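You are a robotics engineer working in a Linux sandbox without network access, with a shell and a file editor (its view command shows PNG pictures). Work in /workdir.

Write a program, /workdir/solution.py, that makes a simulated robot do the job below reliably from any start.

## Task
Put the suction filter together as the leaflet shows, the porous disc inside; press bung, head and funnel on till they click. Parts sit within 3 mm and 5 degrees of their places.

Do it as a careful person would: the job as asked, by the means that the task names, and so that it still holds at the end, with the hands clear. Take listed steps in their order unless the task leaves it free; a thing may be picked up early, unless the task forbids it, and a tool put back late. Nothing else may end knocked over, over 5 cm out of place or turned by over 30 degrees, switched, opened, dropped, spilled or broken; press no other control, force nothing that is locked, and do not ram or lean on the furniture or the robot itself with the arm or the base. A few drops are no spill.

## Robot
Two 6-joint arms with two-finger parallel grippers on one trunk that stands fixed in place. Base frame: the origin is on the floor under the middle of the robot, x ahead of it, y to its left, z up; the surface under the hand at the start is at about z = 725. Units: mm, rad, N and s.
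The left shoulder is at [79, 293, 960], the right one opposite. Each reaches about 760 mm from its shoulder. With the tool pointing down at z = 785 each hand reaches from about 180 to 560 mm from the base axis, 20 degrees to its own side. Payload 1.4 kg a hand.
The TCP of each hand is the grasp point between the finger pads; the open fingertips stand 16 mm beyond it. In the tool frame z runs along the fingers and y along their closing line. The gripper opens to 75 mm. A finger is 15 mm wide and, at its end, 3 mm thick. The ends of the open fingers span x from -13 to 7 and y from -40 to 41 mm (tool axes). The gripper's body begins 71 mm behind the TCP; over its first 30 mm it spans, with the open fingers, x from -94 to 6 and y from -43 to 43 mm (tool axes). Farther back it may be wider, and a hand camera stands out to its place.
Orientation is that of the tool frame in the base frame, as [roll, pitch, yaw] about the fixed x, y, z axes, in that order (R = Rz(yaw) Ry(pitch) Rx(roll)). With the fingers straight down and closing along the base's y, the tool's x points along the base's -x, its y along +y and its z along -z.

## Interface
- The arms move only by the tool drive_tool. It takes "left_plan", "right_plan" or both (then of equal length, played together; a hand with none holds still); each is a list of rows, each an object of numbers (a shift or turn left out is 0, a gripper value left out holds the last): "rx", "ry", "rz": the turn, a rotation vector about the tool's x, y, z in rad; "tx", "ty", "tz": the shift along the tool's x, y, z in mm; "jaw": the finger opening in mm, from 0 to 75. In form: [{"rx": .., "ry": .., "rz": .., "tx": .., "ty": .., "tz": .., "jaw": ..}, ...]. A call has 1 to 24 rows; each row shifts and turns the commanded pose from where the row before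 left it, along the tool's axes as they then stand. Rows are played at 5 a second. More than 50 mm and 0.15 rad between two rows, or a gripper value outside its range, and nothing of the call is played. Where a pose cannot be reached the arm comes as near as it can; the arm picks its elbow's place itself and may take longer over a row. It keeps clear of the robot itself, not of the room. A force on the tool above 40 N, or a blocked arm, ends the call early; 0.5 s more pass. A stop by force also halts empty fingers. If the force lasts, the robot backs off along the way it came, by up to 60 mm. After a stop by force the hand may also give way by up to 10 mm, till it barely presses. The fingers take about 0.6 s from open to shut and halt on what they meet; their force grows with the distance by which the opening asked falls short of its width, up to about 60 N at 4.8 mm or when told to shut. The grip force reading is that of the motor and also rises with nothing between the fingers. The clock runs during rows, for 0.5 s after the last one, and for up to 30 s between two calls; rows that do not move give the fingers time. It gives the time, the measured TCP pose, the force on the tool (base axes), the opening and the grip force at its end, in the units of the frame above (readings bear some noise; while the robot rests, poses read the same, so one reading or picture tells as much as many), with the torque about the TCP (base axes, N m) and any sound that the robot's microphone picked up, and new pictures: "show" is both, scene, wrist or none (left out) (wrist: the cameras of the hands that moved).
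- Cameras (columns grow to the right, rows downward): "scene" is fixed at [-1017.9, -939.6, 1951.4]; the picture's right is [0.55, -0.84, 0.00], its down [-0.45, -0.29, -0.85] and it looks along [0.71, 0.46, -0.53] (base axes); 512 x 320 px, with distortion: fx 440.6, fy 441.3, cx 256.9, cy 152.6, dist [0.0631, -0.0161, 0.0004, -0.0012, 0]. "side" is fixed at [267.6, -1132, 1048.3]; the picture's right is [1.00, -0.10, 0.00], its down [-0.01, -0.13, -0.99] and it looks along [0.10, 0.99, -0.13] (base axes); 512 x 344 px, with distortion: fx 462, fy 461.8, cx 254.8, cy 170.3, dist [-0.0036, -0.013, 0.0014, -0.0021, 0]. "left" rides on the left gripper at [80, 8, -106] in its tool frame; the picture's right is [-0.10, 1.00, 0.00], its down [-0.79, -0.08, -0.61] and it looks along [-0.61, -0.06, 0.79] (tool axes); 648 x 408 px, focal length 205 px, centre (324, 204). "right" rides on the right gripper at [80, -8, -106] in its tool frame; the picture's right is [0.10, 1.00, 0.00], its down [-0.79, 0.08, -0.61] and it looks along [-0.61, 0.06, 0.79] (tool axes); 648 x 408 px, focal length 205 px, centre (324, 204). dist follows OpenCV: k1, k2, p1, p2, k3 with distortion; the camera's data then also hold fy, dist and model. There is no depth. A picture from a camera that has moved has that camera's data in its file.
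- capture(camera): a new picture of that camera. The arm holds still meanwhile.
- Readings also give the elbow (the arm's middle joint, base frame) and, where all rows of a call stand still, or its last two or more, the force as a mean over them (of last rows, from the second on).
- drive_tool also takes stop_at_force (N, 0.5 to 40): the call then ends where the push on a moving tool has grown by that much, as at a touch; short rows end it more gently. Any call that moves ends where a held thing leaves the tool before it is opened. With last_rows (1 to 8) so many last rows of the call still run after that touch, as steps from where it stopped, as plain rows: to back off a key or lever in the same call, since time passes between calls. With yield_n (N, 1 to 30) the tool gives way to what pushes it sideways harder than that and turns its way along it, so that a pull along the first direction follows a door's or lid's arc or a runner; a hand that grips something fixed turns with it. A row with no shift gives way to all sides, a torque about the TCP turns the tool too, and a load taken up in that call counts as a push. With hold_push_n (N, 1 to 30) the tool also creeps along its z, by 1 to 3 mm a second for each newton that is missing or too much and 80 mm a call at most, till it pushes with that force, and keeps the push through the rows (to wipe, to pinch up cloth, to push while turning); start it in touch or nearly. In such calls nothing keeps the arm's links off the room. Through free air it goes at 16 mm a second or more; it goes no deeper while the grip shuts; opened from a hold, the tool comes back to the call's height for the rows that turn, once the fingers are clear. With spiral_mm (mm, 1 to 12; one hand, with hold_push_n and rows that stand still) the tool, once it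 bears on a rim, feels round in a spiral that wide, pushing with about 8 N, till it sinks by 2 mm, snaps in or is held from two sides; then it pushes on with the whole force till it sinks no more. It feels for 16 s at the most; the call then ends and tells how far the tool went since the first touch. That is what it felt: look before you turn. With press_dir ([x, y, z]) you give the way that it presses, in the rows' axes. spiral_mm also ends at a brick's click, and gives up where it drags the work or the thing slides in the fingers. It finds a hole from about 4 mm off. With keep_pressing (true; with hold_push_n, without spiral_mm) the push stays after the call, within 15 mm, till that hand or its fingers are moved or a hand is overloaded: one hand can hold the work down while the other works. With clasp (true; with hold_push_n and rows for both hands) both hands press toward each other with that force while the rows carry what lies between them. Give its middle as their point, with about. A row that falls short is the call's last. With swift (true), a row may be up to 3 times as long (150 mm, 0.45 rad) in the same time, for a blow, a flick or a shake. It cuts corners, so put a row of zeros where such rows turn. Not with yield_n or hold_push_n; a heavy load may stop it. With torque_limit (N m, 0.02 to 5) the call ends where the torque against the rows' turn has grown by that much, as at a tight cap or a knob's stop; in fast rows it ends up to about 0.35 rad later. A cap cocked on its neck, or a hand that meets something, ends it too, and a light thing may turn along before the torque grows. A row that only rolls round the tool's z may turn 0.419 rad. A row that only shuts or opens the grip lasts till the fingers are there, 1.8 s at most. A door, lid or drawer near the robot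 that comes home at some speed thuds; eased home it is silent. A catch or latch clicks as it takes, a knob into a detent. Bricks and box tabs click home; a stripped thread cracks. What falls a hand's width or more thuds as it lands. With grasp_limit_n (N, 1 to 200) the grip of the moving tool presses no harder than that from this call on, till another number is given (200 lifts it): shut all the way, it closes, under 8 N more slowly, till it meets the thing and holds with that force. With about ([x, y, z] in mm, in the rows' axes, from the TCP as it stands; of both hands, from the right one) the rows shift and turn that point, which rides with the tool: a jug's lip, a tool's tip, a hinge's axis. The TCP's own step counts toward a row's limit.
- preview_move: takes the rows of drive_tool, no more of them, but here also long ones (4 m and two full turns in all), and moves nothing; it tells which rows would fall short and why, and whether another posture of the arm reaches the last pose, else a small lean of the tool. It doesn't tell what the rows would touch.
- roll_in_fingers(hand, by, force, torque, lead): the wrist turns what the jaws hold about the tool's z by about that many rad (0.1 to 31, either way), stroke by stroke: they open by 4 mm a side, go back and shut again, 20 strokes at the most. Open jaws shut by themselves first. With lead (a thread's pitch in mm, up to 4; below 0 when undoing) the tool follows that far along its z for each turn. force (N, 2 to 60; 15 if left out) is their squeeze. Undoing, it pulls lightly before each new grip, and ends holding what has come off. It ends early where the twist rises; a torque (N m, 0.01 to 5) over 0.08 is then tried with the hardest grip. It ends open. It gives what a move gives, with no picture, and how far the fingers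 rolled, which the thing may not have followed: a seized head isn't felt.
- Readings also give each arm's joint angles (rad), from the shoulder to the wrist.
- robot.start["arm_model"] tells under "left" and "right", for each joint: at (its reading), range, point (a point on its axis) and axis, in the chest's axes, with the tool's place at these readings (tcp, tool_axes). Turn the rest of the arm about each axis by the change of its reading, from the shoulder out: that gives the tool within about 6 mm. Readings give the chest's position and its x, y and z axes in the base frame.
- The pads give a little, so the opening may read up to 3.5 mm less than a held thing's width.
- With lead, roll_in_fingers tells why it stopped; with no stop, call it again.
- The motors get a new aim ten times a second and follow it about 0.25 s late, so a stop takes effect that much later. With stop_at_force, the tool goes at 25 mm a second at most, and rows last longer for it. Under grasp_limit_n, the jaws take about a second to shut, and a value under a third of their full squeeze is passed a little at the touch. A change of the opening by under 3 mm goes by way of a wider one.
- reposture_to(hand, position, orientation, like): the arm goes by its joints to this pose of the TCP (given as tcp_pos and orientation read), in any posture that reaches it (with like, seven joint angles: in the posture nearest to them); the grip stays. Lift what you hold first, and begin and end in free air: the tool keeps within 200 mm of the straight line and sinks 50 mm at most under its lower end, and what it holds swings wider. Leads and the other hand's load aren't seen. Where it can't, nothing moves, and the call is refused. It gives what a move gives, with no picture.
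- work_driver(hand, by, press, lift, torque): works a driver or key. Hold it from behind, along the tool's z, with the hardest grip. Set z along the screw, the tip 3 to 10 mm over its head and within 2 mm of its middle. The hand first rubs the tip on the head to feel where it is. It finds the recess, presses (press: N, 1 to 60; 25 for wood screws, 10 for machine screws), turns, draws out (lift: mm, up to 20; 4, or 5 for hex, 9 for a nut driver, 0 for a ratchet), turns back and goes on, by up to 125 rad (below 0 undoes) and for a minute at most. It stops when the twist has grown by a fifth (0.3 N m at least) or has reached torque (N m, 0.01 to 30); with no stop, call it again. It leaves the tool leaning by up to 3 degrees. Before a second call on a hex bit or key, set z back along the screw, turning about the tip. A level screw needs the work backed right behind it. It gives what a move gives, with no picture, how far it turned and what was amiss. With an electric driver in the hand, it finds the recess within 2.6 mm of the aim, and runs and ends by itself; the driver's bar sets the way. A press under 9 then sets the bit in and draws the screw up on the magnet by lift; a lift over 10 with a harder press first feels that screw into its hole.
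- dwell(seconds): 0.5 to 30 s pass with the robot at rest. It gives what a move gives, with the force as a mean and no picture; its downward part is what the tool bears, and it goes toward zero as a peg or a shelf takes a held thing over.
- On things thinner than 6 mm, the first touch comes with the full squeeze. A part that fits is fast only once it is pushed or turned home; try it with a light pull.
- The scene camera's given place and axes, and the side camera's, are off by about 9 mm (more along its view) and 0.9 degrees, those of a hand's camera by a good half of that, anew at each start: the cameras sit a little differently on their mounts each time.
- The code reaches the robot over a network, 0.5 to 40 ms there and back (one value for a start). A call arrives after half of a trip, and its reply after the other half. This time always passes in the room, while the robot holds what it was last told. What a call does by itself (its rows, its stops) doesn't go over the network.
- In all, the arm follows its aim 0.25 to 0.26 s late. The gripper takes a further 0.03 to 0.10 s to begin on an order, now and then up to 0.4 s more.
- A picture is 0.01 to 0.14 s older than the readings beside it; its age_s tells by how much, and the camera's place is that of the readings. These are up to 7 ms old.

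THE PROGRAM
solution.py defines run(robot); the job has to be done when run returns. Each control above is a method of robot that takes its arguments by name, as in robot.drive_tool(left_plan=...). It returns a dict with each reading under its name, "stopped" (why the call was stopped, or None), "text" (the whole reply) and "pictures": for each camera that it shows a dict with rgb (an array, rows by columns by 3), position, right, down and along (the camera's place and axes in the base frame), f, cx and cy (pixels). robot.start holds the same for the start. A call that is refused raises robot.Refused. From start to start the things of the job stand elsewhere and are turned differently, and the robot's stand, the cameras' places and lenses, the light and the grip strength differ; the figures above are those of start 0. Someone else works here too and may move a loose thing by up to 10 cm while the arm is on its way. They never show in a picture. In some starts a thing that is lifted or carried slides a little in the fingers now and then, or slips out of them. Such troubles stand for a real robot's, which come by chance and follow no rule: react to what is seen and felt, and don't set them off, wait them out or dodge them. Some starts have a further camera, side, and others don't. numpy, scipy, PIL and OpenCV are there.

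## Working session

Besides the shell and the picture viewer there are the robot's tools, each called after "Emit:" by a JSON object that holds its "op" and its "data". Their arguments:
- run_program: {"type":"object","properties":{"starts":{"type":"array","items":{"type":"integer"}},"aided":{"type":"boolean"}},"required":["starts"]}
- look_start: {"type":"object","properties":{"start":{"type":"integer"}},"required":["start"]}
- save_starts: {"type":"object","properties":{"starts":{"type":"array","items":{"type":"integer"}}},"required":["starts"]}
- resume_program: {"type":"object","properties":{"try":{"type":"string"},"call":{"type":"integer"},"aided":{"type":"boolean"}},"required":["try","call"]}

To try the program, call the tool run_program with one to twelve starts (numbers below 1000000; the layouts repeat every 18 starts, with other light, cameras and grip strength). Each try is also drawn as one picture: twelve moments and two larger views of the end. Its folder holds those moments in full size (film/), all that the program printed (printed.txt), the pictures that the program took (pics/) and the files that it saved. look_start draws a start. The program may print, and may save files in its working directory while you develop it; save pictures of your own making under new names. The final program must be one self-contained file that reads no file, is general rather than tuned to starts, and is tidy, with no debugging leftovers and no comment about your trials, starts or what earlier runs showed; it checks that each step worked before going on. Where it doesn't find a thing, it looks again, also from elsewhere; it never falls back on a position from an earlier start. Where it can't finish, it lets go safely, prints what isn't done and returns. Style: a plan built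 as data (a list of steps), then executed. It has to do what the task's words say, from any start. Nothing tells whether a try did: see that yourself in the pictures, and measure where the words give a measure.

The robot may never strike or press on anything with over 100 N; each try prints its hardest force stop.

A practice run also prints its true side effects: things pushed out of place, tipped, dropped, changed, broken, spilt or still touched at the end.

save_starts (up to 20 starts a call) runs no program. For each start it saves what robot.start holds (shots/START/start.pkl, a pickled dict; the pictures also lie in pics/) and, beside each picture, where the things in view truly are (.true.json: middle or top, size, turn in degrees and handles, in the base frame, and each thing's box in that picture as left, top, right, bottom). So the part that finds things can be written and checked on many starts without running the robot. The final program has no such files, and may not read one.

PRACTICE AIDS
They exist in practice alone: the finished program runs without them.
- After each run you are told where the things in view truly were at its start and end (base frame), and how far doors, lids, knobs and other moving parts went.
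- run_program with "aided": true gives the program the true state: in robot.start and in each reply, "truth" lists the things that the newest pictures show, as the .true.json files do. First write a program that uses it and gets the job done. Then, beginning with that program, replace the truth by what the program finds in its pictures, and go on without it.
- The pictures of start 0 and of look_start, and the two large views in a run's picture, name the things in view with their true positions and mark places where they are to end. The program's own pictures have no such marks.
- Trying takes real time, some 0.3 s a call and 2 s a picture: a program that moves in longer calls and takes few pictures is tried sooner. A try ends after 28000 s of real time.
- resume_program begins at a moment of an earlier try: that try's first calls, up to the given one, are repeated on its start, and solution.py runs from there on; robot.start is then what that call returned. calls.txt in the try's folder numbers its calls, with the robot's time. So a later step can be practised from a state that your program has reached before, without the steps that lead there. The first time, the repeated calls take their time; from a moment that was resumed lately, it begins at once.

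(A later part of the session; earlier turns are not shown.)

```bash
cd /workdir && wc -l src/*.py dev/*.py && cat src/a_geometry.py
```

```text
   250 src/a_geometry.py
   394 src/b_vision.py
   111 src/c_parts.py
   142 src/d_arm.py
   169 src/e_bench.py
   109 src/f_grasps.py
   189 src/g_steps.py
    71 dev/base.py
    11 dev/build.py
    13 dev/cal1.py
    33 dev/cal2.py
    33 dev/cal3.py
    78 dev/fing.py
    43 dev/harness.py
     9 dev/mont.py
    49 dev/off.py
     2 dev/prelude.py
     2 dev/prof.py
    13 dev/reach.py
    11 dev/sh.py
    23 dev/show1.py
    22 dev/stiff.py
     6 dev/t1.py
    29 dev/t10.py
    15 dev/t2.py
    12 dev/t3.py
    48 dev/t4.py
    15 dev/t5.py
    14 dev/t6.py
     9 dev/t7.py
    15 dev/t8.py
     7 dev/t9.py
     5 dev/tr.py
     9 dev/trk.py
    52 dev/vis0.py
    13 dev/x_survey.py
  2026 total
"""Puts the suction filter together: bung, head, disc, funnel and lid, one on top of the other.

The arms' readings are some degrees off, so each hand calibrates itself as it goes: its camera against
its own fingers, its joints against the outline of the green board. All places are kept in the board's
frame: origin on the table under its middle, x away from the robot, z up; units are mm, rad and N.
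The parts are solids of revolution and are found by fitting their contours to the hand cameras' pictures.
"""
from copy import copy
from dataclasses import dataclass

import cv2
import numpy as np
from scipy.spatial.transform import Rotation

cv2.setNumThreads(1)

TABLE_Z = 725.0
BOARD_HALF = np.array([115.0, 250.0])
BOARD_TOP = 8.0
FOOT_AT = np.array([25.0, 0.0, BOARD_TOP])
FOOT_HALF = np.array([50.0, 70.0])
FOOT_TOP = 22.0
UP = np.array([0.0, 0.0, 1.0])
DEG = np.pi / 180


class Setback(Exception):
    """An attempt went wrong in a way that a fresh look and another attempt may mend."""


# ---------------------------------------------------------------------------------------------- geometry

def norm(v):
    return np.linalg.norm(v, axis=-1)


def dot(a, b):
    return (a * b).sum(-1)


def unit(v):
    return v / (norm(v)[..., None] + 1e-12)


def turn(rotvec):
    """Rotation matrices of rotation vectors."""
    rotvec = np.array(rotvec, float)
    return Rotation.from_rotvec(rotvec.reshape(-1, 3)).as_matrix().reshape(rotvec.shape + (3,))


def rotvec_of(matrix):
    return Rotation.from_matrix(matrix.reshape(-1, 3, 3)).as_rotvec().reshape(matrix.shape[:-1])


def angle_between(a, b):
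    return np.arctan2(norm(np.cross(a, b)), dot(a, b))


def swing(a, b):
    """The least rotation that takes the direction a to b."""
    return turn(unit(np.cross(a, b) + [0, 1e-9, 0]) * angle_between(a, b)[..., None])


def frame(axes=np.eye(3), origin=(0, 0, 0)):
    """Homogeneous transforms; both arguments may be batches."""
    origin = np.asarray(origin, float)
    pose = np.zeros(np.broadcast_shapes(axes.shape[:-2], origin.shape[:-1]) + (4, 4))
    pose[..., :3, :3], pose[..., :3, 3], pose[..., 3, 3] = axes, origin, 1
    return pose


def origin_of(pose):
    return pose[..., :3, 3]


def axes_of(pose):
    return pose[..., :3, :3]


def axis_of(pose):
    return pose[..., :3, 2]


def inverse(pose):
    return np.linalg.inv(pose)


def carry(pose, points):
    """Points (n, 3) given in a frame, or in each of a batch of frames, as seen from outside."""
    return points @ np.swapaxes(axes_of(pose), -1, -2) + origin_of(pose)[..., None, :]


def shifted(pose, by):
    return frame(axes_of(pose), origin_of(pose) + by)


def nudged(pose, change):
    """The pose turned about its own origin by change[:3] and shifted by change[3:], in outer axes."""
    return frame(turn(change[..., :3]) @ axes_of(pose), origin_of(pose) + change[..., 3:])


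def change_between(start, end):
    """The change with which nudged() takes start to end."""
    spin = rotvec_of(axes_of(end) @ np.swapaxes(axes_of(start), -1, -2))
    return np.concatenate([spin, origin_of(end) - origin_of(start)], -1)


def pointing_down(heading, lean):
    """Tool axes with the fingers down, then leant so that they point that far toward the heading."""
    heading, lean = np.asarray(heading, float)[..., None], np.asarray(lean, float)[..., None]
    return turn(heading * UP) @ turn(lean * [0, -1, 0]) @ np.diag([-1.0, 1.0, -1.0])


def box_distance(points, middle, half):
    """Signed distance to a box, in as many dimensions as the points have."""
    beyond = abs(points - middle) - half
    return norm(np.maximum(beyond, 0)) + np.minimum(beyond.max(-1), 0)


def ground_height(points):
    """Height of the table, the board or the foot's plate under the points."""
    on_board = (abs(points[..., :2]) < BOARD_HALF).all(-1)
    on_foot = (abs(points[..., :2] - FOOT_AT[:2]) < FOOT_HALF).all(-1)
    return np.where(on_foot, FOOT_TOP, on_board * BOARD_TOP)


# -------------------------------------------------------------------------------------------- kinematics

class Chain:
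    """One arm as its motors read it, in the base frame: a waist, three parallel joints and a wrist."""

    def __init__(self, model, chest):
        self.live = norm(np.array(model["axis"])) > 0.5
        self.at = np.array(model["at"])[self.live]
        self.limits = np.array(model["range"])[self.live]
        self.points = np.array(model["point"])[self.live] + chest
        self.axes = unit(np.array(model["axis"])[self.live])
        self.tool = frame(turn(rotvec_of(np.array(model["tool_axes"]).T)), np.array(model["tcp"]) + chest)

    def links(self, joints):
        """How far each link has moved from where the model has it."""
        spins = turn((joints - self.at)[..., None] * self.axes)
        steps = frame(spins, self.points - (spins @ self.points[..., None])[..., 0])
        moved = [steps[..., 0, :, :]]
        for index in range(1, 6):
            moved.append(moved[-1] @ steps[..., index, :, :])
        return moved

    def forward(self, joints):
        return self.links(joints)[-1] @ self.tool

    def jacobian(self, joints):
        """Turn and shift of the tool (rows) for a turn of each joint (columns)."""
        return change_between(self.forward(joints), self.forward(joints + 1e-5 * np.eye(6))).T / 1e-5

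    def solve(self, pose):
        """The joints for tool poses, and how far they are from their ends: below zero when out of reach."""
        waist, yaw_axis, roll_axis = self.points[0], self.axes[4], self.axes[5]
        wrist0 = self.points[5] + roll_axis * dot(self.points[4] - self.points[5], roll_axis)
        moved = pose @ inverse(self.tool)
        wrist = carry(moved, wrist0[None])[..., 0, :]
        out0, out = np.cross(self.axes[1], UP), unit((wrist - waist) * [1, 1, 0])
        heading = np.arctan2(np.cross(out0, out)[..., 2], dot(out0, out))

        def flat(vector, outward=out0):
            return dot(vector, outward) + 1j * vector[..., 2]

        upper, fore = flat(self.points[2] - self.points[1]), flat(self.points[3] - self.points[2])
        pitch = np.angle(flat(axes_of(moved) @ roll_axis, out) / flat(roll_axis))
        reach = (flat(wrist - waist, out) - flat(self.points[1] - waist)
                 - flat(wrist0 - self.points[3]) * np.exp(1j * pitch))
        cosine = (abs(reach) ** 2 + abs(upper) ** 2 - abs(fore) ** 2) / (2 * abs(reach) * abs(upper))
        shoulder = np.angle(reach / upper * np.exp(1j * np.arccos(np.clip(cosine, -1, 1))))
        elbow = np.angle((reach - upper * np.exp(1j * shoulder)) / fore)
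        arm = turn(heading[..., None] * UP) @ turn(-pitch[..., None] * self.axes[1])
        rest = np.swapaxes(arm, -1, -2) @ axes_of(moved)
        third = np.cross(yaw_axis, roll_axis)
        yaw = np.arctan2(dot(third, rest @ roll_axis), dot(roll_axis, rest @ roll_axis))
        roll = np.arctan2(dot(third, yaw_axis @ rest), dot(yaw_axis, yaw_axis @ rest))
        joints = self.at + np.stack([heading * self.axes[0, 2], -shoulder, shoulder - elbow, elbow - pitch,
                                     yaw, roll], -1)
        middle = self.limits.mean(1)
        joints = (joints - middle + np.pi) % (2 * np.pi) - np.pi + middle
        return joints, np.minimum(self.slack(joints), 10 * (0.995 - cosine))

    def slack(self, joints):
        return np.minimum(joints - self.limits[:, 0], self.limits[:, 1] - joints).min(-1)


class Calibration:
    """Learns, from sightings of the board, where a tool truly is for a given reading.

    The unknowns are the joints' offsets, the joints' gains, the stand of the arm and the seat of the hand."""

    SPREAD = np.r_[np.array([1, 1.5, 1.5, 3.5, 2.5, 2.5]) * DEG, [0.008] * 6,
                   np.array([0.8, 1, 4]) * DEG, 35, 35, 8, [0.25 * DEG] * 3, [0.8] * 3]
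    JITTER = np.diag(np.r_[[0.14 * DEG] * 3, [0.6] * 3] ** 2)

    def __init__(self, chain):
        self.chain = chain
        self.base = frame()
        self.values = np.zeros(len(self.SPREAD))
        self.covariance = np.eye(len(self.SPREAD))
        self.sightings = []

    def corrections(self, joints, values):
        """The transforms that go before and after a read pose to make it the true one."""
        offset, gain, stand, seat = np.split(values * self.SPREAD, 4, -1)
        waist = frame(origin=self.chain.points[0])
        bent = self.chain.forward(joints + offset + gain * (joints - self.chain.at))
        before = self.base @ nudged(waist, stand) @ inverse(waist) @ bent @ inverse(self.chain.forward(joints))
        return before, nudged(frame(), seat)

    def true_pose(self, read, values=None):
        before, after = self.corrections(self.chain.solve(read)[0], self.values if values is None else values)
        return before @ read @ after

    def read_pose(self, true):
        joints = self.chain.at
        for _ in range(3):
            before, after = self.corrections(joints, self.values)
            read = inverse(before) @ true @ inverse(after)
            joints = self.chain.solve(read)[0]
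        return read

    def linearised(self, reads, mount):
        """The camera's poses for readings, and how they change with the unknowns."""
        cameras = self.true_pose(reads) @ mount
        varied = self.true_pose(reads, (self.values + 1e-3 * np.eye(len(self.values)))[:, None]) @ mount
        return cameras, change_between(cameras, varied).transpose(1, 2, 0) / 1e-3

    def predict(self, read, mount):
        """The camera's pose for a reading, with its covariance."""
        (camera,), (slope,) = self.linearised(read[None], mount)
        return camera, slope @ self.covariance @ slope.T + self.JITTER

    def learn(self, read, mount, sighting):
        camera, rows, targets = sighting
        whiten = np.linalg.inv(np.linalg.cholesky(np.eye(6) + rows @ self.JITTER @ rows.T))
        self.sightings.append((read, camera, whiten @ rows, whiten @ targets))
        reads, seen, rows, targets = map(np.array, zip(*self.sightings))
        for step in range(4):
            cameras, slopes = self.linearised(reads, mount)
            misses = (rows @ change_between(seen, cameras)[..., None])[..., 0] - targets
            trust = 1 / np.sqrt(1 + (step > 1) * dot(misses, misses) / 40)
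            slope = (rows @ slopes * trust[:, None, None]).reshape(-1, len(self.values))
            self.covariance = np.linalg.inv(slope.T @ slope + np.eye(len(self.values)))
            self.values = self.values - self.covariance @ (slope.T @ (misses * trust[:, None]).ravel() + self.values)
```

```bash
cd /workdir && cat src/b_vision.py src/c_parts.py
```

```text
# ------------------------------------------------------------------------------------------------ shapes

RED, BLUE, YELLOW, CREAM, WHITE, STEEL, GREEN, NAVY = range(8)


class Shape:
    """A solid of revolution about z. Its profile is a list of (radius, height), with the colour where a new
    one begins, that runs outward along the underside, up the outside and back inward."""

    def __init__(self, *profile):
        self.corners = np.array([corner[:2] for corner in profile], float)
        self.colours = np.zeros(len(profile), int)
        for index, corner in enumerate(profile):
            if len(corner) > 2:
                self.colours[index:] = corner[2]
        self.runs = np.roll(self.corners, -1, 0) - self.corners
        self.normals = unit(self.runs[:, ::-1] * [1, -1])
        self.radius, self.height = self.corners.max(0)
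        rings = [(r, z, a) for r, z in self.corners if r > 0
                 for a in np.linspace(0, 2 * np.pi, max(14, int(2 * r)), endpoint=False)]
        r, z, a = np.array(rings).T
        self.rims = np.c_[r * np.cos(a), r * np.sin(a), z]
        self.rim_tangents = np.c_[-np.sin(a), np.cos(a), 0 * a]

    def middle(self, pose):
        return origin_of(pose) + axis_of(pose) * self.height / 2

    def contour(self, eye):
        """Points and tangents of the rims, and of the outline of the walls as seen from the eye."""
        points, tangents = [self.rims], [self.rim_tangents]
        for corner, run, normal in zip(self.corners, self.runs, self.normals):
            if normal[0] < 0.3 or norm(run) < 3:
                continue
            cosine = (dot(normal, corner) - normal[1] * eye[2]) / (normal[0] * norm(eye[:2]))
            if abs(cosine) >= 1:
                continue
            count = int(norm(run) / 3)
            places = corner + run * (np.arange(count)[:, None] + 0.5) / count + 0.02 * normal
            for angle in np.arctan2(eye[1], eye[0]) + np.arccos(cosine) * np.array([-1, 1]):
                plane = np.array([[np.cos(angle), np.sin(angle), 0], UP])
                points.append(places @ plane)
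                tangents.append(np.tile(unit(run) @ plane, (count, 1)))
        return np.vstack(points), np.vstack(tangents)

    def cast(self, eye, rays):
        """How far unit rays from the eye run till they meet the shape, and the colour there (-1: none)."""
        across, along = self.normals.T
        level = dot(self.normals, self.corners) - along * eye[2]
        a = across ** 2 * (1 - rays[:, 2:] ** 2) - (along * rays[:, 2:]) ** 2 + 1e-15
        b = across ** 2 * (rays[:, :2] @ eye[:2])[:, None] + level * along * rays[:, 2:]
        c = across ** 2 * dot(eye[:2], eye[:2]) - level ** 2
        root = np.sqrt(np.maximum(b * b - a * c, 0))
        ranges = np.stack([-b - root, -b + root]) / a
        x, y, z = (eye[k] + ranges * rays[:, k:k + 1] for k in range(3))
        r, z = np.hypot(x, y) - self.corners[:, 0], z - self.corners[:, 1]
        share = (r * self.runs[:, 0] + z * self.runs[:, 1]) / dot(self.runs, self.runs)
        met = (abs(r * across + z * along) < 0.005) & (share >= 0) & (share <= 1) & (ranges > 0)
        ranges = np.where(met, ranges, np.inf).min(0)
        nearest = ranges.min(1)
        return nearest, np.where(np.isfinite(nearest), self.colours[ranges.argmin(1)], -1)

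    def distance(self, pose, points):
        """Signed distance from the cylinders that the outer walls enclose."""
        local = (points - origin_of(pose)) @ axes_of(pose)
        flat = np.stack([np.hypot(local[..., 0], local[..., 1]), local[..., 2]], -1)
        return np.min([box_distance(flat, [0, z + rise / 2], [r + max(flare, 0), rise / 2])
                       for (r, z), (flare, rise) in zip(self.corners, self.runs) if rise > 0], 0)

    def resting(self, middles, axis):
        """Poses with that axis in which the shape touches the ground, its middle over the given places."""
        poses = frame(swing(UP, axis), middles * [1, 1, 0] - axis * self.height / 2)
        rims = carry(poses, self.rims[::2] * [0.94, 0.94, 1])
        return shifted(poses, (ground_height(rims) - rims[..., 2]).max(-1)[..., None] * UP)


# ---------------------------------------------------------------------------------------------- pictures

# Outlines of the left hand's open fingers as its camera sees them, in tool axes; the right hand mirrors them.
FINGER_OUTLINES = (
    np.array([[-21.4, 60.1, -68.6], [3.7, 62.0, -67.3], [5.1, 60.9, -49.7], [5.8, 44.7, -12.7], [5.0, 40.2, 15.4],
              [4.6, 37.4, 15.9], [-7.4, 37.4, 12.6], [-59.9, 40.1, -48.9]]),
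    np.array([[-52.8, -39.5, -39.1], [-7.3, -37.6, 15.0], [5.9, -38.0, 16.3], [4.8, -40.9, 14.5], [5.3, -45.2, -11.5],
              [5.3, -63.0, -53.6], [5.2, -63.1, -61.5], [-55.4, -62.5, -61.9]]))
WIDE_OPEN = 75.0


def ramp(value, low, high):
    return np.clip((value - low) / (high - low), 0, 1)


def sample(image, pixels):
    """The image at pixel places (..., 2), interpolated."""
    places = pixels.reshape(-1, pixels.shape[-2], 2).astype(np.float32)
    values = cv2.remap(image, places, None, cv2.INTER_LINEAR, borderMode=cv2.BORDER_REPLICATE)
    return values.reshape(pixels.shape[:-1] + image.shape[2:])


def peak_near(values, index):
    """For each row, where the parabola through the values around the index peaks."""
    index = np.clip(index, 1, values.shape[1] - 2)
    low, top, high = (values[np.arange(len(values)), index + k] for k in (-1, 0, 1))
    return index + np.clip((low - high) / (2 * np.minimum(low - 2 * top + high, -1e-6)), -1, 1)


def likeness(rgb):
    """How well white-balanced pixels fit each colour, from 0 to 1; the colours make a new first axis."""
    red, green, blue = np.log(np.moveaxis(rgb, -1, 0) + 4)
    warm, cool = red - green, blue - green
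    light = ramp(green, 3.3, 3.9)
    return np.stack([
        ramp(warm, 0.4, 0.75) * ramp(cool, -0.9, -0.6),
        ramp(cool, 0.1, 0.32) * ramp(-warm, 0.1, 0.3),
        ramp(-cool, 0.45, 0.85) * ramp(warm, -0.25, -0.05) * ramp(-warm, -0.7, -0.5),
        ramp(-cool - 0.3 * warm, 0.0, 0.09) * ramp(cool, -0.55, -0.4) * ramp(-abs(warm), -0.38, -0.22) * light,
        ramp(-abs(cool), -0.3, -0.15) * ramp(-abs(warm), -0.45, -0.25) * light,
        np.ones_like(red),
        ramp(-warm, 0.2, 0.35) * ramp(-cool, 0.05, 0.15),
        ramp(cool, 0.05, 0.2) * ramp(-warm, 0.05, 0.2)])


class View:
    """A hand camera's picture, white-balanced on the table, with the camera's pose in the board's frame."""

    def __init__(self, picture, read, jaw, side):
        self.read, self.jaw, self.side = read, jaw, side
        self.focal, self.centre = picture["f"], np.array([picture["cx"], picture["cy"]]) - 0.5
        self.raw = picture["rgb"]
        rgb = self.raw.astype(np.float32)
        small = cv2.resize(rgb, None, fx=0.25, fy=0.25, interpolation=cv2.INTER_AREA).reshape(-1, 3)
        pale = small[small.min(1) > 0.6 * small.max(1)]
        pale = pale[pale.mean(1) >= 0.6 * np.percentile(pale.mean(1), 97)]
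        cast = np.median(pale / pale.mean(1, keepdims=True), 0)
        self.rgb = (rgb / cast * 200 / np.percentile(pale.mean(1), 70)).astype(np.float32)
        self.size = np.array(rgb.shape[1::-1])
        self.colours = likeness(cv2.GaussianBlur(self.rgb, (0, 0), 0.8))
        self.camera = self.mount = self.sighting = self.cover = None

    @property
    def tool(self):
        return self.camera @ inverse(self.mount)

    def project(self, points, camera=None):
        camera = self.camera if camera is None else camera
        local = (points - origin_of(camera)) @ axes_of(camera)
        return self.centre + self.focal * local[..., :2] / np.maximum(local[..., 2:], 1)

    def rays(self, pixels):
        return unit(np.c_[(pixels - self.centre) / self.focal, np.ones(len(pixels))]) @ axes_of(self.camera).T

    def frames(self, pixels):
        return ((pixels > 4) & (pixels < self.size - 5)).all(-1)

    def edge(self, points, tangents, camera=None):
        """Where points of an edge show, the edge's normals there, and how a shift moves them along those."""
        pixels = self.project(points, camera)
        normals = unit(self.project(points + 0.05 * tangents, camera) - pixels)[:, ::-1] * [-1, 1]
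        moved = self.project(points[:, None] + 0.01 * np.eye(3), camera) - pixels[:, None]
        return pixels, normals, dot(moved, normals[:, None]) / 0.01

    def finger_outlines(self):
        return [(outline + [0, sign * (self.jaw - WIDE_OPEN) / 2, 0]) * [1, self.side, 1]
                for outline, sign in zip(FINGER_OUTLINES, (1, -1))]

    def set_mount(self, mount):
        """Sets the camera's pose on the tool and marks what the fingers (1) and the hand's body (2) cover."""
        self.mount = mount
        self.cover = np.zeros(self.size[::-1], np.uint8)
        near, far = self.finger_outlines()
        body = np.array([[-45, 75, -200], [-45, 52, -68], [-45, -52, -68], [-45, -75, -200]])
        slide = np.array([[0, 20, -90], [0, 20, -60], [0, -34, -60], [0, -34, -90]]) + [0, self.jaw / 2, 0]
        for outline, mark in ((near, 1), (np.vstack([far, far[0] - [20, 0, 25]]), 1), (body, 2),
                              (slide * [1, self.side, 1], 2)):
            polygon = [self.project(outline, mount).round().astype(np.int32)]
            cv2.fillPoly(self.cover, polygon, mark)
            cv2.polylines(self.cover, polygon, True, mark, 5)

    def shows(self, points):
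        """Whether points lie in the picture, not hidden by the hand."""
        pixels = self.project(points)
        column, row = np.moveaxis(np.clip(pixels.round(), 0, self.size - 1).astype(int), -1, 0)
        local = (points - origin_of(self.tool)) @ axes_of(self.tool)
        before_fingers = (abs(local[..., 1]) < self.jaw / 2 + 1.5) | (local[..., 0] > 6) & (local[..., 2] < 16)
        return self.frames(pixels) & (self.cover[row, column] <= before_fingers)


def fit_mount(views, nominal):
    """The camera's true pose on the tool, from the outline of the open fingers in its pictures."""
    view = views[0]
    image = np.mean([each.raw for each in views], 0).max(2).astype(np.float32)
    points, tangents = [], []
    for outline in view.finger_outlines():
        for start, end in zip(outline, outline[1:]):
            count = max(1, int(norm(view.project(end, nominal) - view.project(start, nominal)) / 5))
            points += list(start + (end - start) * np.arange(1, count + 1)[:, None] / (count + 1))
            tangents += [unit(end - start) * view.side] * count
    points, tangents = np.array(points), np.array(tangents)

    normals = view.edge(points, tangents, nominal)[1]
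    shifts = np.mgrid[-14:15:1.5, -14:15:1.5, -24:25:2].reshape(3, -1).T @ axes_of(nominal).T
    pixels = view.project(points - shifts[:, None], nominal)
    smooth = np.log(np.clip(cv2.GaussianBlur(image, (0, 0), 1.5), 40, 130))
    contrast = (sample(smooth, pixels + 3 * normals) - sample(smooth, pixels - 3 * normals)).sum(1)
    mount = shifted(nominal, shifts[contrast.argmax()])

    prior = np.diag(np.r_[[0.3 * DEG] * 3, [6.0] * 3] ** -2)
    for reach in (4, 3, 2, 2, 1.5):
        pixels, normals, slopes = view.edge(points, tangents, mount)
        steps = np.arange(-reach - 1, reach + 1.1, 0.5)
        profile = sample(image, pixels[:, None] + normals[:, None] * steps[:, None])
        rise = profile[:, 4:] + profile[:, 3:-1] - profile[:, 1:-3] - profile[:, :-4]
        misses = peak_near(rise, rise.argmax(1)) / 2 - reach
        weights = ramp(rise.max(1), 15, 55) / (1 + (4 * misses / reach) ** 2) / 0.5 ** 2
        rows = -np.c_[np.cross(points - origin_of(mount), slopes), slopes]
        mount = nudged(mount, np.linalg.solve((rows.T * weights) @ rows + prior,
                                              (rows.T * weights) @ misses + prior @ change_between(mount, nominal)))
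    return mount


def board_outline(eye):
    """Points, tangents and outward directions along the board's outline as it is seen from the eye."""
    sides = []
    for outward in np.array([[1.0, 0, 0], [0, 1, 0], [-1, 0, 0], [0, -1, 0]]):
        tangent = np.cross(UP, outward)
        middle = outward * np.r_[BOARD_HALF, 0]
        middle[2] = BOARD_TOP * (dot(eye - middle, outward) < 0)
        half = abs(tangent[:2]) @ BOARD_HALF
        sides += [(middle + along * tangent, tangent, outward) for along in np.arange(5 - half, half - 4, 5)]
    return np.array(sides).transpose(1, 0, 2)


def find_board(views):
    """The rough pose of the board in the views' frame, or None: green inside its outline and pale outside."""
    points, _, outward = (values[::4] for values in board_outline(500 * UP))
    inner = np.vstack([points - 18 * outward, points[::2] * 0.7])
    places = np.mgrid[250:700:10, -350:351:10, TABLE_Z:TABLE_Z + 1].reshape(3, -1).T
    best, board = 0.25, None
    for heading in np.arange(-30, 31, 5) * DEG:
        poses = frame(turn(heading * UP), places)
        shares = []
        for colour, ring in ((GREEN, inner), (WHITE, points + 18 * outward)):
            seen = [(view, view.project(carry(poses, ring))) for view in views]
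            shares.append(np.mean([sample(view.colours[colour], pixels) * view.frames(pixels)
                                   for view, pixels in seen], (0, 2)))
        score = shares[0] * shares[1]
        if score.max() > best:
            best, board = score.max(), poses[score.argmax()]
    return board


def sight_board(view, camera, covariance):
    """Matches the board's outline, starting from a guess of the camera's pose.

    Gives (pose, rows, targets), which says that rows @ change = targets, within 1, for the change from
    that pose to the true one; or None where too little of the outline shows."""
    guess, prior = camera, np.linalg.inv(covariance)
    for share in (1, 0.5, 0.2, 0.05, 0):
        points, tangents, _ = board_outline(origin_of(camera))
        pixels, normals, slopes = view.edge(points, tangents, camera)
        rows = -np.c_[np.cross(points - origin_of(camera), slopes), slopes]
        framed = view.frames(pixels)
        if framed.sum() < 15:
            return None
        reach = np.ceil(2 + share * min(40, 3 * np.sqrt(dot(rows @ covariance, rows)[framed].max())))
        steps = np.arange(-reach - 4, reach + 4.1, 0.5)
        profile = sample(view.rgb, pixels[:, None] + normals[:, None] * steps[:, None])
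        red, like = profile[..., 0], likeness(profile)
        rise = red[:, 10:-6] + red[:, 9:-7] - red[:, 7:-9] - red[:, 6:-10]
        merit = rise * (like[GREEN, :, :-16] > 0.3) * (like[WHITE, :, 16:] > 0.7) * (red[:, 16:] > 80)
        found = framed & (merit.max(1) > 20)
        if found.sum() < 15:
            return None
        rows, misses = rows[found], (peak_near(rise, merit.argmax(1)) / 2 - reach)[found]
        change = np.zeros(6)
        for scale in reach * np.array([1, 0.5, 0.25, 0.15, 0.15]):
            weights = 1 / (1 + ((misses - rows @ change) / scale) ** 2) / max(0.8, reach / 4) ** 2
            change = np.linalg.solve((rows.T * weights) @ rows + prior,
                                     (rows.T * weights) @ misses + prior @ change_between(camera, guess))
        camera = nudged(camera, change)
    reduced = np.linalg.qr(np.c_[rows, misses - rows @ change] * np.sqrt(weights)[:, None], mode="r")
    return camera, reduced[:6, :6], reduced[:6, 6]


def blend_sighting(guess, covariance, sighting):
    """The most likely camera pose, given a guess and what the board's outline says."""
    if sighting is None:
        return guess
    camera, rows, targets = sighting
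    prior = np.linalg.inv(covariance)
    return nudged(camera, np.linalg.solve(rows.T @ rows + prior,
                                          rows.T @ targets + prior @ change_between(camera, guess)))


class Outline:
    """The edges of a shape that show in a view, with the colours that belong on their two sides."""

    def __init__(self, view, shape, pose, others=()):
        self.view = view
        eye = origin_of(view.camera)
        local_eye = (eye - origin_of(pose)) @ axes_of(pose)
        points, tangents = shape.contour(local_eye)
        facing = shape.cast(local_eye, unit(points - local_eye))[0] > norm(points - local_eye) - 0.7
        self.count = facing.sum()
        points, tangents = carry(pose, points[facing]), tangents[facing] @ axes_of(pose).T
        clear = view.shows(points)
        for other, place in others:
            if other.distance(place, np.linspace(eye, shape.middle(pose), 15)).min() < 60:
                ranges = other.cast((eye - origin_of(place)) @ axes_of(place), unit(points - eye) @ axes_of(place))[0]
                clear &= ranges > norm(points - eye) - 2
        self.points = points[clear]
        self.pixels, self.normals, self.slopes = view.edge(self.points, tangents[clear])
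        beside = np.vstack([self.pixels - 1.5 * self.normals, self.pixels + 1.5 * self.normals])
        self.sides = shape.cast(local_eye, view.rays(beside) @ axes_of(pose))[1].reshape(2, -1)
        self.inner = self.sides[0] == self.sides[1]
        self.scale = view.focal / max(30, dot(shape.middle(pose) - eye, axis_of(view.camera)))

    def colour_fit(self, pixels, gap):
        """How well the colours at that gap on both sides fit, were the edges at these pixels (..., n, 2)."""
        own = np.maximum(self.sides.max(0), 0)
        width, height = self.view.size
        stacked = self.view.colours.reshape(-1, width)
        stands_out = np.select([(own <= YELLOW) | (own == NAVY), own == CREAM], [0.8, 0.3], 0)
        fit = 1
        for side, sign in zip(self.sides, (-1, 1)):
            places = np.clip(pixels + sign * gap * self.normals, 0, self.view.size - 1)
            like = sample(stacked, places + np.where(side < 0, own, side)[:, None] * [0, height])
            fit = fit * np.where(side < 0, 1 - stands_out * like, np.where(own == CREAM, 0.4 + 0.6 * like, like))
        return fit

    def support(self, shifts, slack):
        """How much of the outline the picture bears out, give or take the slack, for each shift of the shape;
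        and how much it could."""
        if len(self.points) < 8:
            return np.zeros(len(shifts)), 0.0
        gap = max(1.5, slack * self.scale)
        pixels = self.view.project(self.points + shifts[:, None])
        low, high = (sample(self.view.rgb, pixels + sign * gap * self.normals) for sign in (-1, 1))
        contrast = norm(high - low) / (norm(high + low) / 2 + 60)
        weights = np.where(self.inner, 0.5, 1.0) / self.count
        return (ramp(contrast, 0.02, 0.14) * self.colour_fit(pixels, gap)) @ weights, weights.sum()

    def match(self, reach):
        """How far along their normals the edges are found (px, up to reach), and how much each find counts."""
        steps = np.arange(-np.ceil(reach) - 1, np.ceil(reach) + 1.1, 0.5)
        pixels = self.pixels + self.normals * steps[:, None, None]
        along = self.normals[:, ::-1] * [1, -1]
        profile = sum(sample(self.view.rgb, pixels + k * along) for k in (-1.3, 0, 1.3)) / 3
        rise = norm(profile[4:] + profile[3:-1] - profile[1:-3] - profile[:-4]).T
        strength = rise / (norm(profile[2:-2]).T + 60)
        peaks = (rise >= np.roll(rise, 1, 1)) & (rise >= np.roll(rise, -1, 1))
        peaks[:, [0, -1]] = False
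        worth = peaks * strength / (strength + 0.15) * ramp(strength, 0.02, 0.06) * self.colour_fit(pixels[2:-2], 2).T
        best = (worth * np.exp(-0.5 * (steps[2:-2] / reach) ** 2)).argmax(1)
        return steps[2] + peak_near(rise, best) / 2, worth[np.arange(len(best)), best]


def support(shape, pose, views, others=(), shifts=np.zeros((1, 3)), slack=0.8):
    """From 0 to 1, how well the views bear out that the shape is at the pose, for each shift of it."""
    shares = [Outline(view, shape, pose, others).support(shifts, slack) for view in views]
    found = sum((share[0] for share in shares), np.zeros(len(shifts)))
    return found / max(sum(share[1] for share in shares), 0.35)


def fit_shape(shape, guess, views, others=(), shift=10.0, tilt=15 * DEG, reach=5.0):
    """Moves a shape from a guess till its edges lie on those in the views.

    shift (mm, one figure or one for each axis) and tilt tell how far off the guess may be."""
    centred = shifted(guess, axis_of(guess) * shape.height / 2)
    lowered = inverse(centred) @ guess
    prior = np.diag(np.r_[[tilt] * 3, np.ones(3) * shift] ** -2.0)
    pose = centred
    for span in reach * np.array([1, 1, 0.7, 0.5, 0.3, 0, 0]):
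        rows, misses, worth, scales = [], [], [], []
        for view in views:
            outline = Outline(view, shape, pose @ lowered, others)
            if len(outline.points) < 8:
                continue
            pixels = max(2.0, span * outline.scale)
            miss, weight = outline.match(pixels)
            rows.append(np.c_[np.cross(outline.points - origin_of(pose), outline.slopes), outline.slopes])
            misses.append(miss)
            worth.append(weight)
            scales.append(np.full(len(miss), pixels))
        if not rows:
            break
        rows, misses, worth, scales = map(np.concatenate, (rows, misses, worth, scales))
        change = np.zeros(6)
        for share in (1, 0.5, 0.25, 0.2):
            weights = worth / (1 + ((misses - rows @ change) / (share * scales)) ** 2) / (0.3 * scales) ** 2
            change = np.linalg.solve((rows.T * weights) @ rows + prior,
                                     (rows.T * weights) @ misses + prior @ change_between(pose, centred))
        pose = nudged(pose, change)
    return pose @ lowered


# ------------------------------------------------------------------------------------------------- parts

@dataclass(eq=False)
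class Part:
    """A part of the filter; heights are measured from its lower end."""
    name: str
    shape: Shape
    base: "Part" = None      # the part that it goes on
    seat: float = 0          # the height of its place on that part
    entry: float = 0         # how far the two overlap
    clicks: bool = False
    colour: int = STEEL      # the colour by which it is found
    mark: float = 0          # the height of the bulk of that colour
    grips: tuple = ()        # (radius, height of the fingertips) for fitting it, the best first
    waist: tuple = ()        # (radius, height) where it can be held from any side
    rests: tuple = ()        # the tilts, in degrees, at which it can lie when not upright


FOOT = Part("foot", Shape((16.4, 15, STEEL), (24, 15), (24, 58), (17.8, 58), (16.4, 56)))
BUNG = Part("bung", Shape((6.2, 0, RED), (14.2, 0), (16, 1.8), (16, 16), (22, 16), (22, 29), (7.7, 29), (6.2, 27.4)),
            base=FOOT, seat=42, entry=16, clicks=True, colour=RED, mark=20,
            grips=((22, 18.5),), waist=(22, 22), rests=(68, 90, 180))
HEAD = Part("head", Shape((0, 0, BLUE), (4.2, 0), (5.5, 1.4), (5.5, 40), (28, 40), (28, 50), (23.7, 50), (23.7, 55.8),
                          (20.5, 55.8), (20.5, 50), (0, 50)),
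            base=BUNG, seat=-11, entry=40, clicks=True, colour=BLUE, mark=48,
            grips=((28, 34),), waist=(28, 45), rests=(61, 180))
DISC = Part("disc", Shape((0, 0, CREAM), (19, 0), (20, 1), (20, 11.2), (0, 11.2)),
            base=HEAD, seat=50, entry=6, colour=CREAM, mark=9, grips=((20, 4.5), (20, 6.5)), waist=(20, 6))
FUNNEL = Part("funnel", Shape((24.2, 0, WHITE), (28.1, 0, NAVY), (28.1, 10.5, WHITE), (28.1, 75), (24.2, 75)),
              base=HEAD, seat=50, entry=6, clicks=True, colour=NAVY, mark=5,
              grips=((28, 42), (28, 56)), waist=(28, 37), rests=(90, 180))
LID = Part("lid", Shape((0, 0, YELLOW), (21.5, 0), (23, 1.5), (23, 8.4), (29, 8.4), (29, 11.2), (8.7, 11.2),
                        (8.7, 27.8), (0, 27.8)),
           base=FUNNEL, seat=67, entry=8, colour=YELLOW, mark=12,
           grips=((8.7, 14),), waist=(29, 10), rests=(140, 180))
PARTS = (BUNG, LID, HEAD, FUNNEL, DISC)


def post(radius, height):
    return Shape((0, 0, WHITE), (radius, 0), (radius, height), (0, height))


# The two rests that are fixed to the board, and the foot's nozzle.
FIXTURES = [(post(13, 12), frame(origin=(-55, 125, BOARD_TOP))), (post(17, 28), frame(origin=(55, -135, BOARD_TOP))),
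            (post(7, 32), frame(turn([0, np.pi / 2, 0]), FOOT_AT + [23, 0, 30]))]

SEARCH_GRID = np.mgrid[-300:241:5.0, -420:421:5.0, 0:1][..., 0].transpose(1, 2, 0)
SURE, DOUBTFUL = 0.58, 0.3


def tilted(tilt, count):
    """So many axes with that tilt (degrees), evenly spread around the vertical."""
    headings = np.linspace(0, 2 * np.pi, count if 0 < tilt < 180 else 1, endpoint=False)
    return turn(headings[:, None] * UP) @ turn([0, tilt * DEG, 0]) @ UP


def best_views(views, place, count):
    """The views that show a place and its surroundings best."""
    around = place + 20 * np.vstack([np.eye(3), -np.eye(3)])
    merits = [view.shows(around).mean() / norm(origin_of(view.camera) - place) for view in views]
    return [views[index] for index in np.argsort(merits)[::-1][:count] if merits[index] > 0]


def colour_spots(part, views, height, others):
    """Places at that height over the ground where the views agree on the part's colour, the likeliest first."""
    grid = SEARCH_GRID + (ground_height(SEARCH_GRID) + height)[..., None] * UP
    votes, voters = 0, 1
    for view in views:
        colour, shown = view.colours[part.colour], view.shows(grid)
        if part.colour == NAVY:
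            colour = colour * (cv2.dilate(cv2.erode(colour, np.ones((11, 11))), np.ones((21, 21))) < 0.2)
        votes += np.sqrt(cv2.GaussianBlur(sample(colour, view.project(grid)) ** 2 * shown, (0, 0), 2.5))
        voters += cv2.GaussianBlur(1.0 * shown, (0, 0), 2.5)
    votes = votes / voters
    for shape, pose in others:
        votes[shape.distance(pose, grid) < 8] = 0
    spots = []
    while len(spots) < 5 and votes.max() > 0.03:
        spots.append(grid.reshape(-1, 3)[votes.argmax()])
        votes[(norm(grid - spots[-1]) < 45) | (votes < 0.3 * votes.max())] = 0
    return spots


def guesses_at(part, spot, axes, views, others):
    """For each axis, the resting pose near the spot that the views bear out best, with its support."""
    reach = 32 if part is FUNNEL else 16
    offsets = np.mgrid[-reach:reach + 1:4, -reach:reach + 1:4, 0:1].reshape(3, -1).T
    for axis in axes:
        poses = part.shape.resting(spot + offsets + axis * (part.shape.height / 2 - part.mark), axis)
        middle = poses[len(poses) // 2]
        scores = support(part.shape, middle, views, others, origin_of(poses) - origin_of(middle), slack=2.5)
        yield scores.max(), poses[scores.argmax()]


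def detect(part, views, others):
    """Searches the views for a part; gives the best pose and its support."""
    best = (None, 0.0)
    for tilt in (0,) + part.rests:
        axes = tilted(tilt, 16) if tilt else np.vstack([UP, tilted(14, 4)])
        lying = part.shape.resting(SEARCH_GRID[0, 0], axes[0])
        height = origin_of(lying)[2] + part.mark * axes[0, 2]
        guesses = [guess for spot in colour_spots(part, views, height, others)
                   for guess in guesses_at(part, spot, axes, best_views(views, spot, 3), others)]
        for _, guess in sorted(guesses, key=lambda each: -each[0])[:3]:
            near = best_views(views, part.shape.middle(guess), 4)
            pose = fit_shape(part.shape, guess, near, others, shift=(10, 10, 2))
            score = support(part.shape, pose, near, others)[0]
            debug("  ", part.name, tilt, round(_, 2), part.shape.middle(pose), axis_of(pose), round(score, 2))
            if score > best[1]:
                best = (pose, score)
    return best
```

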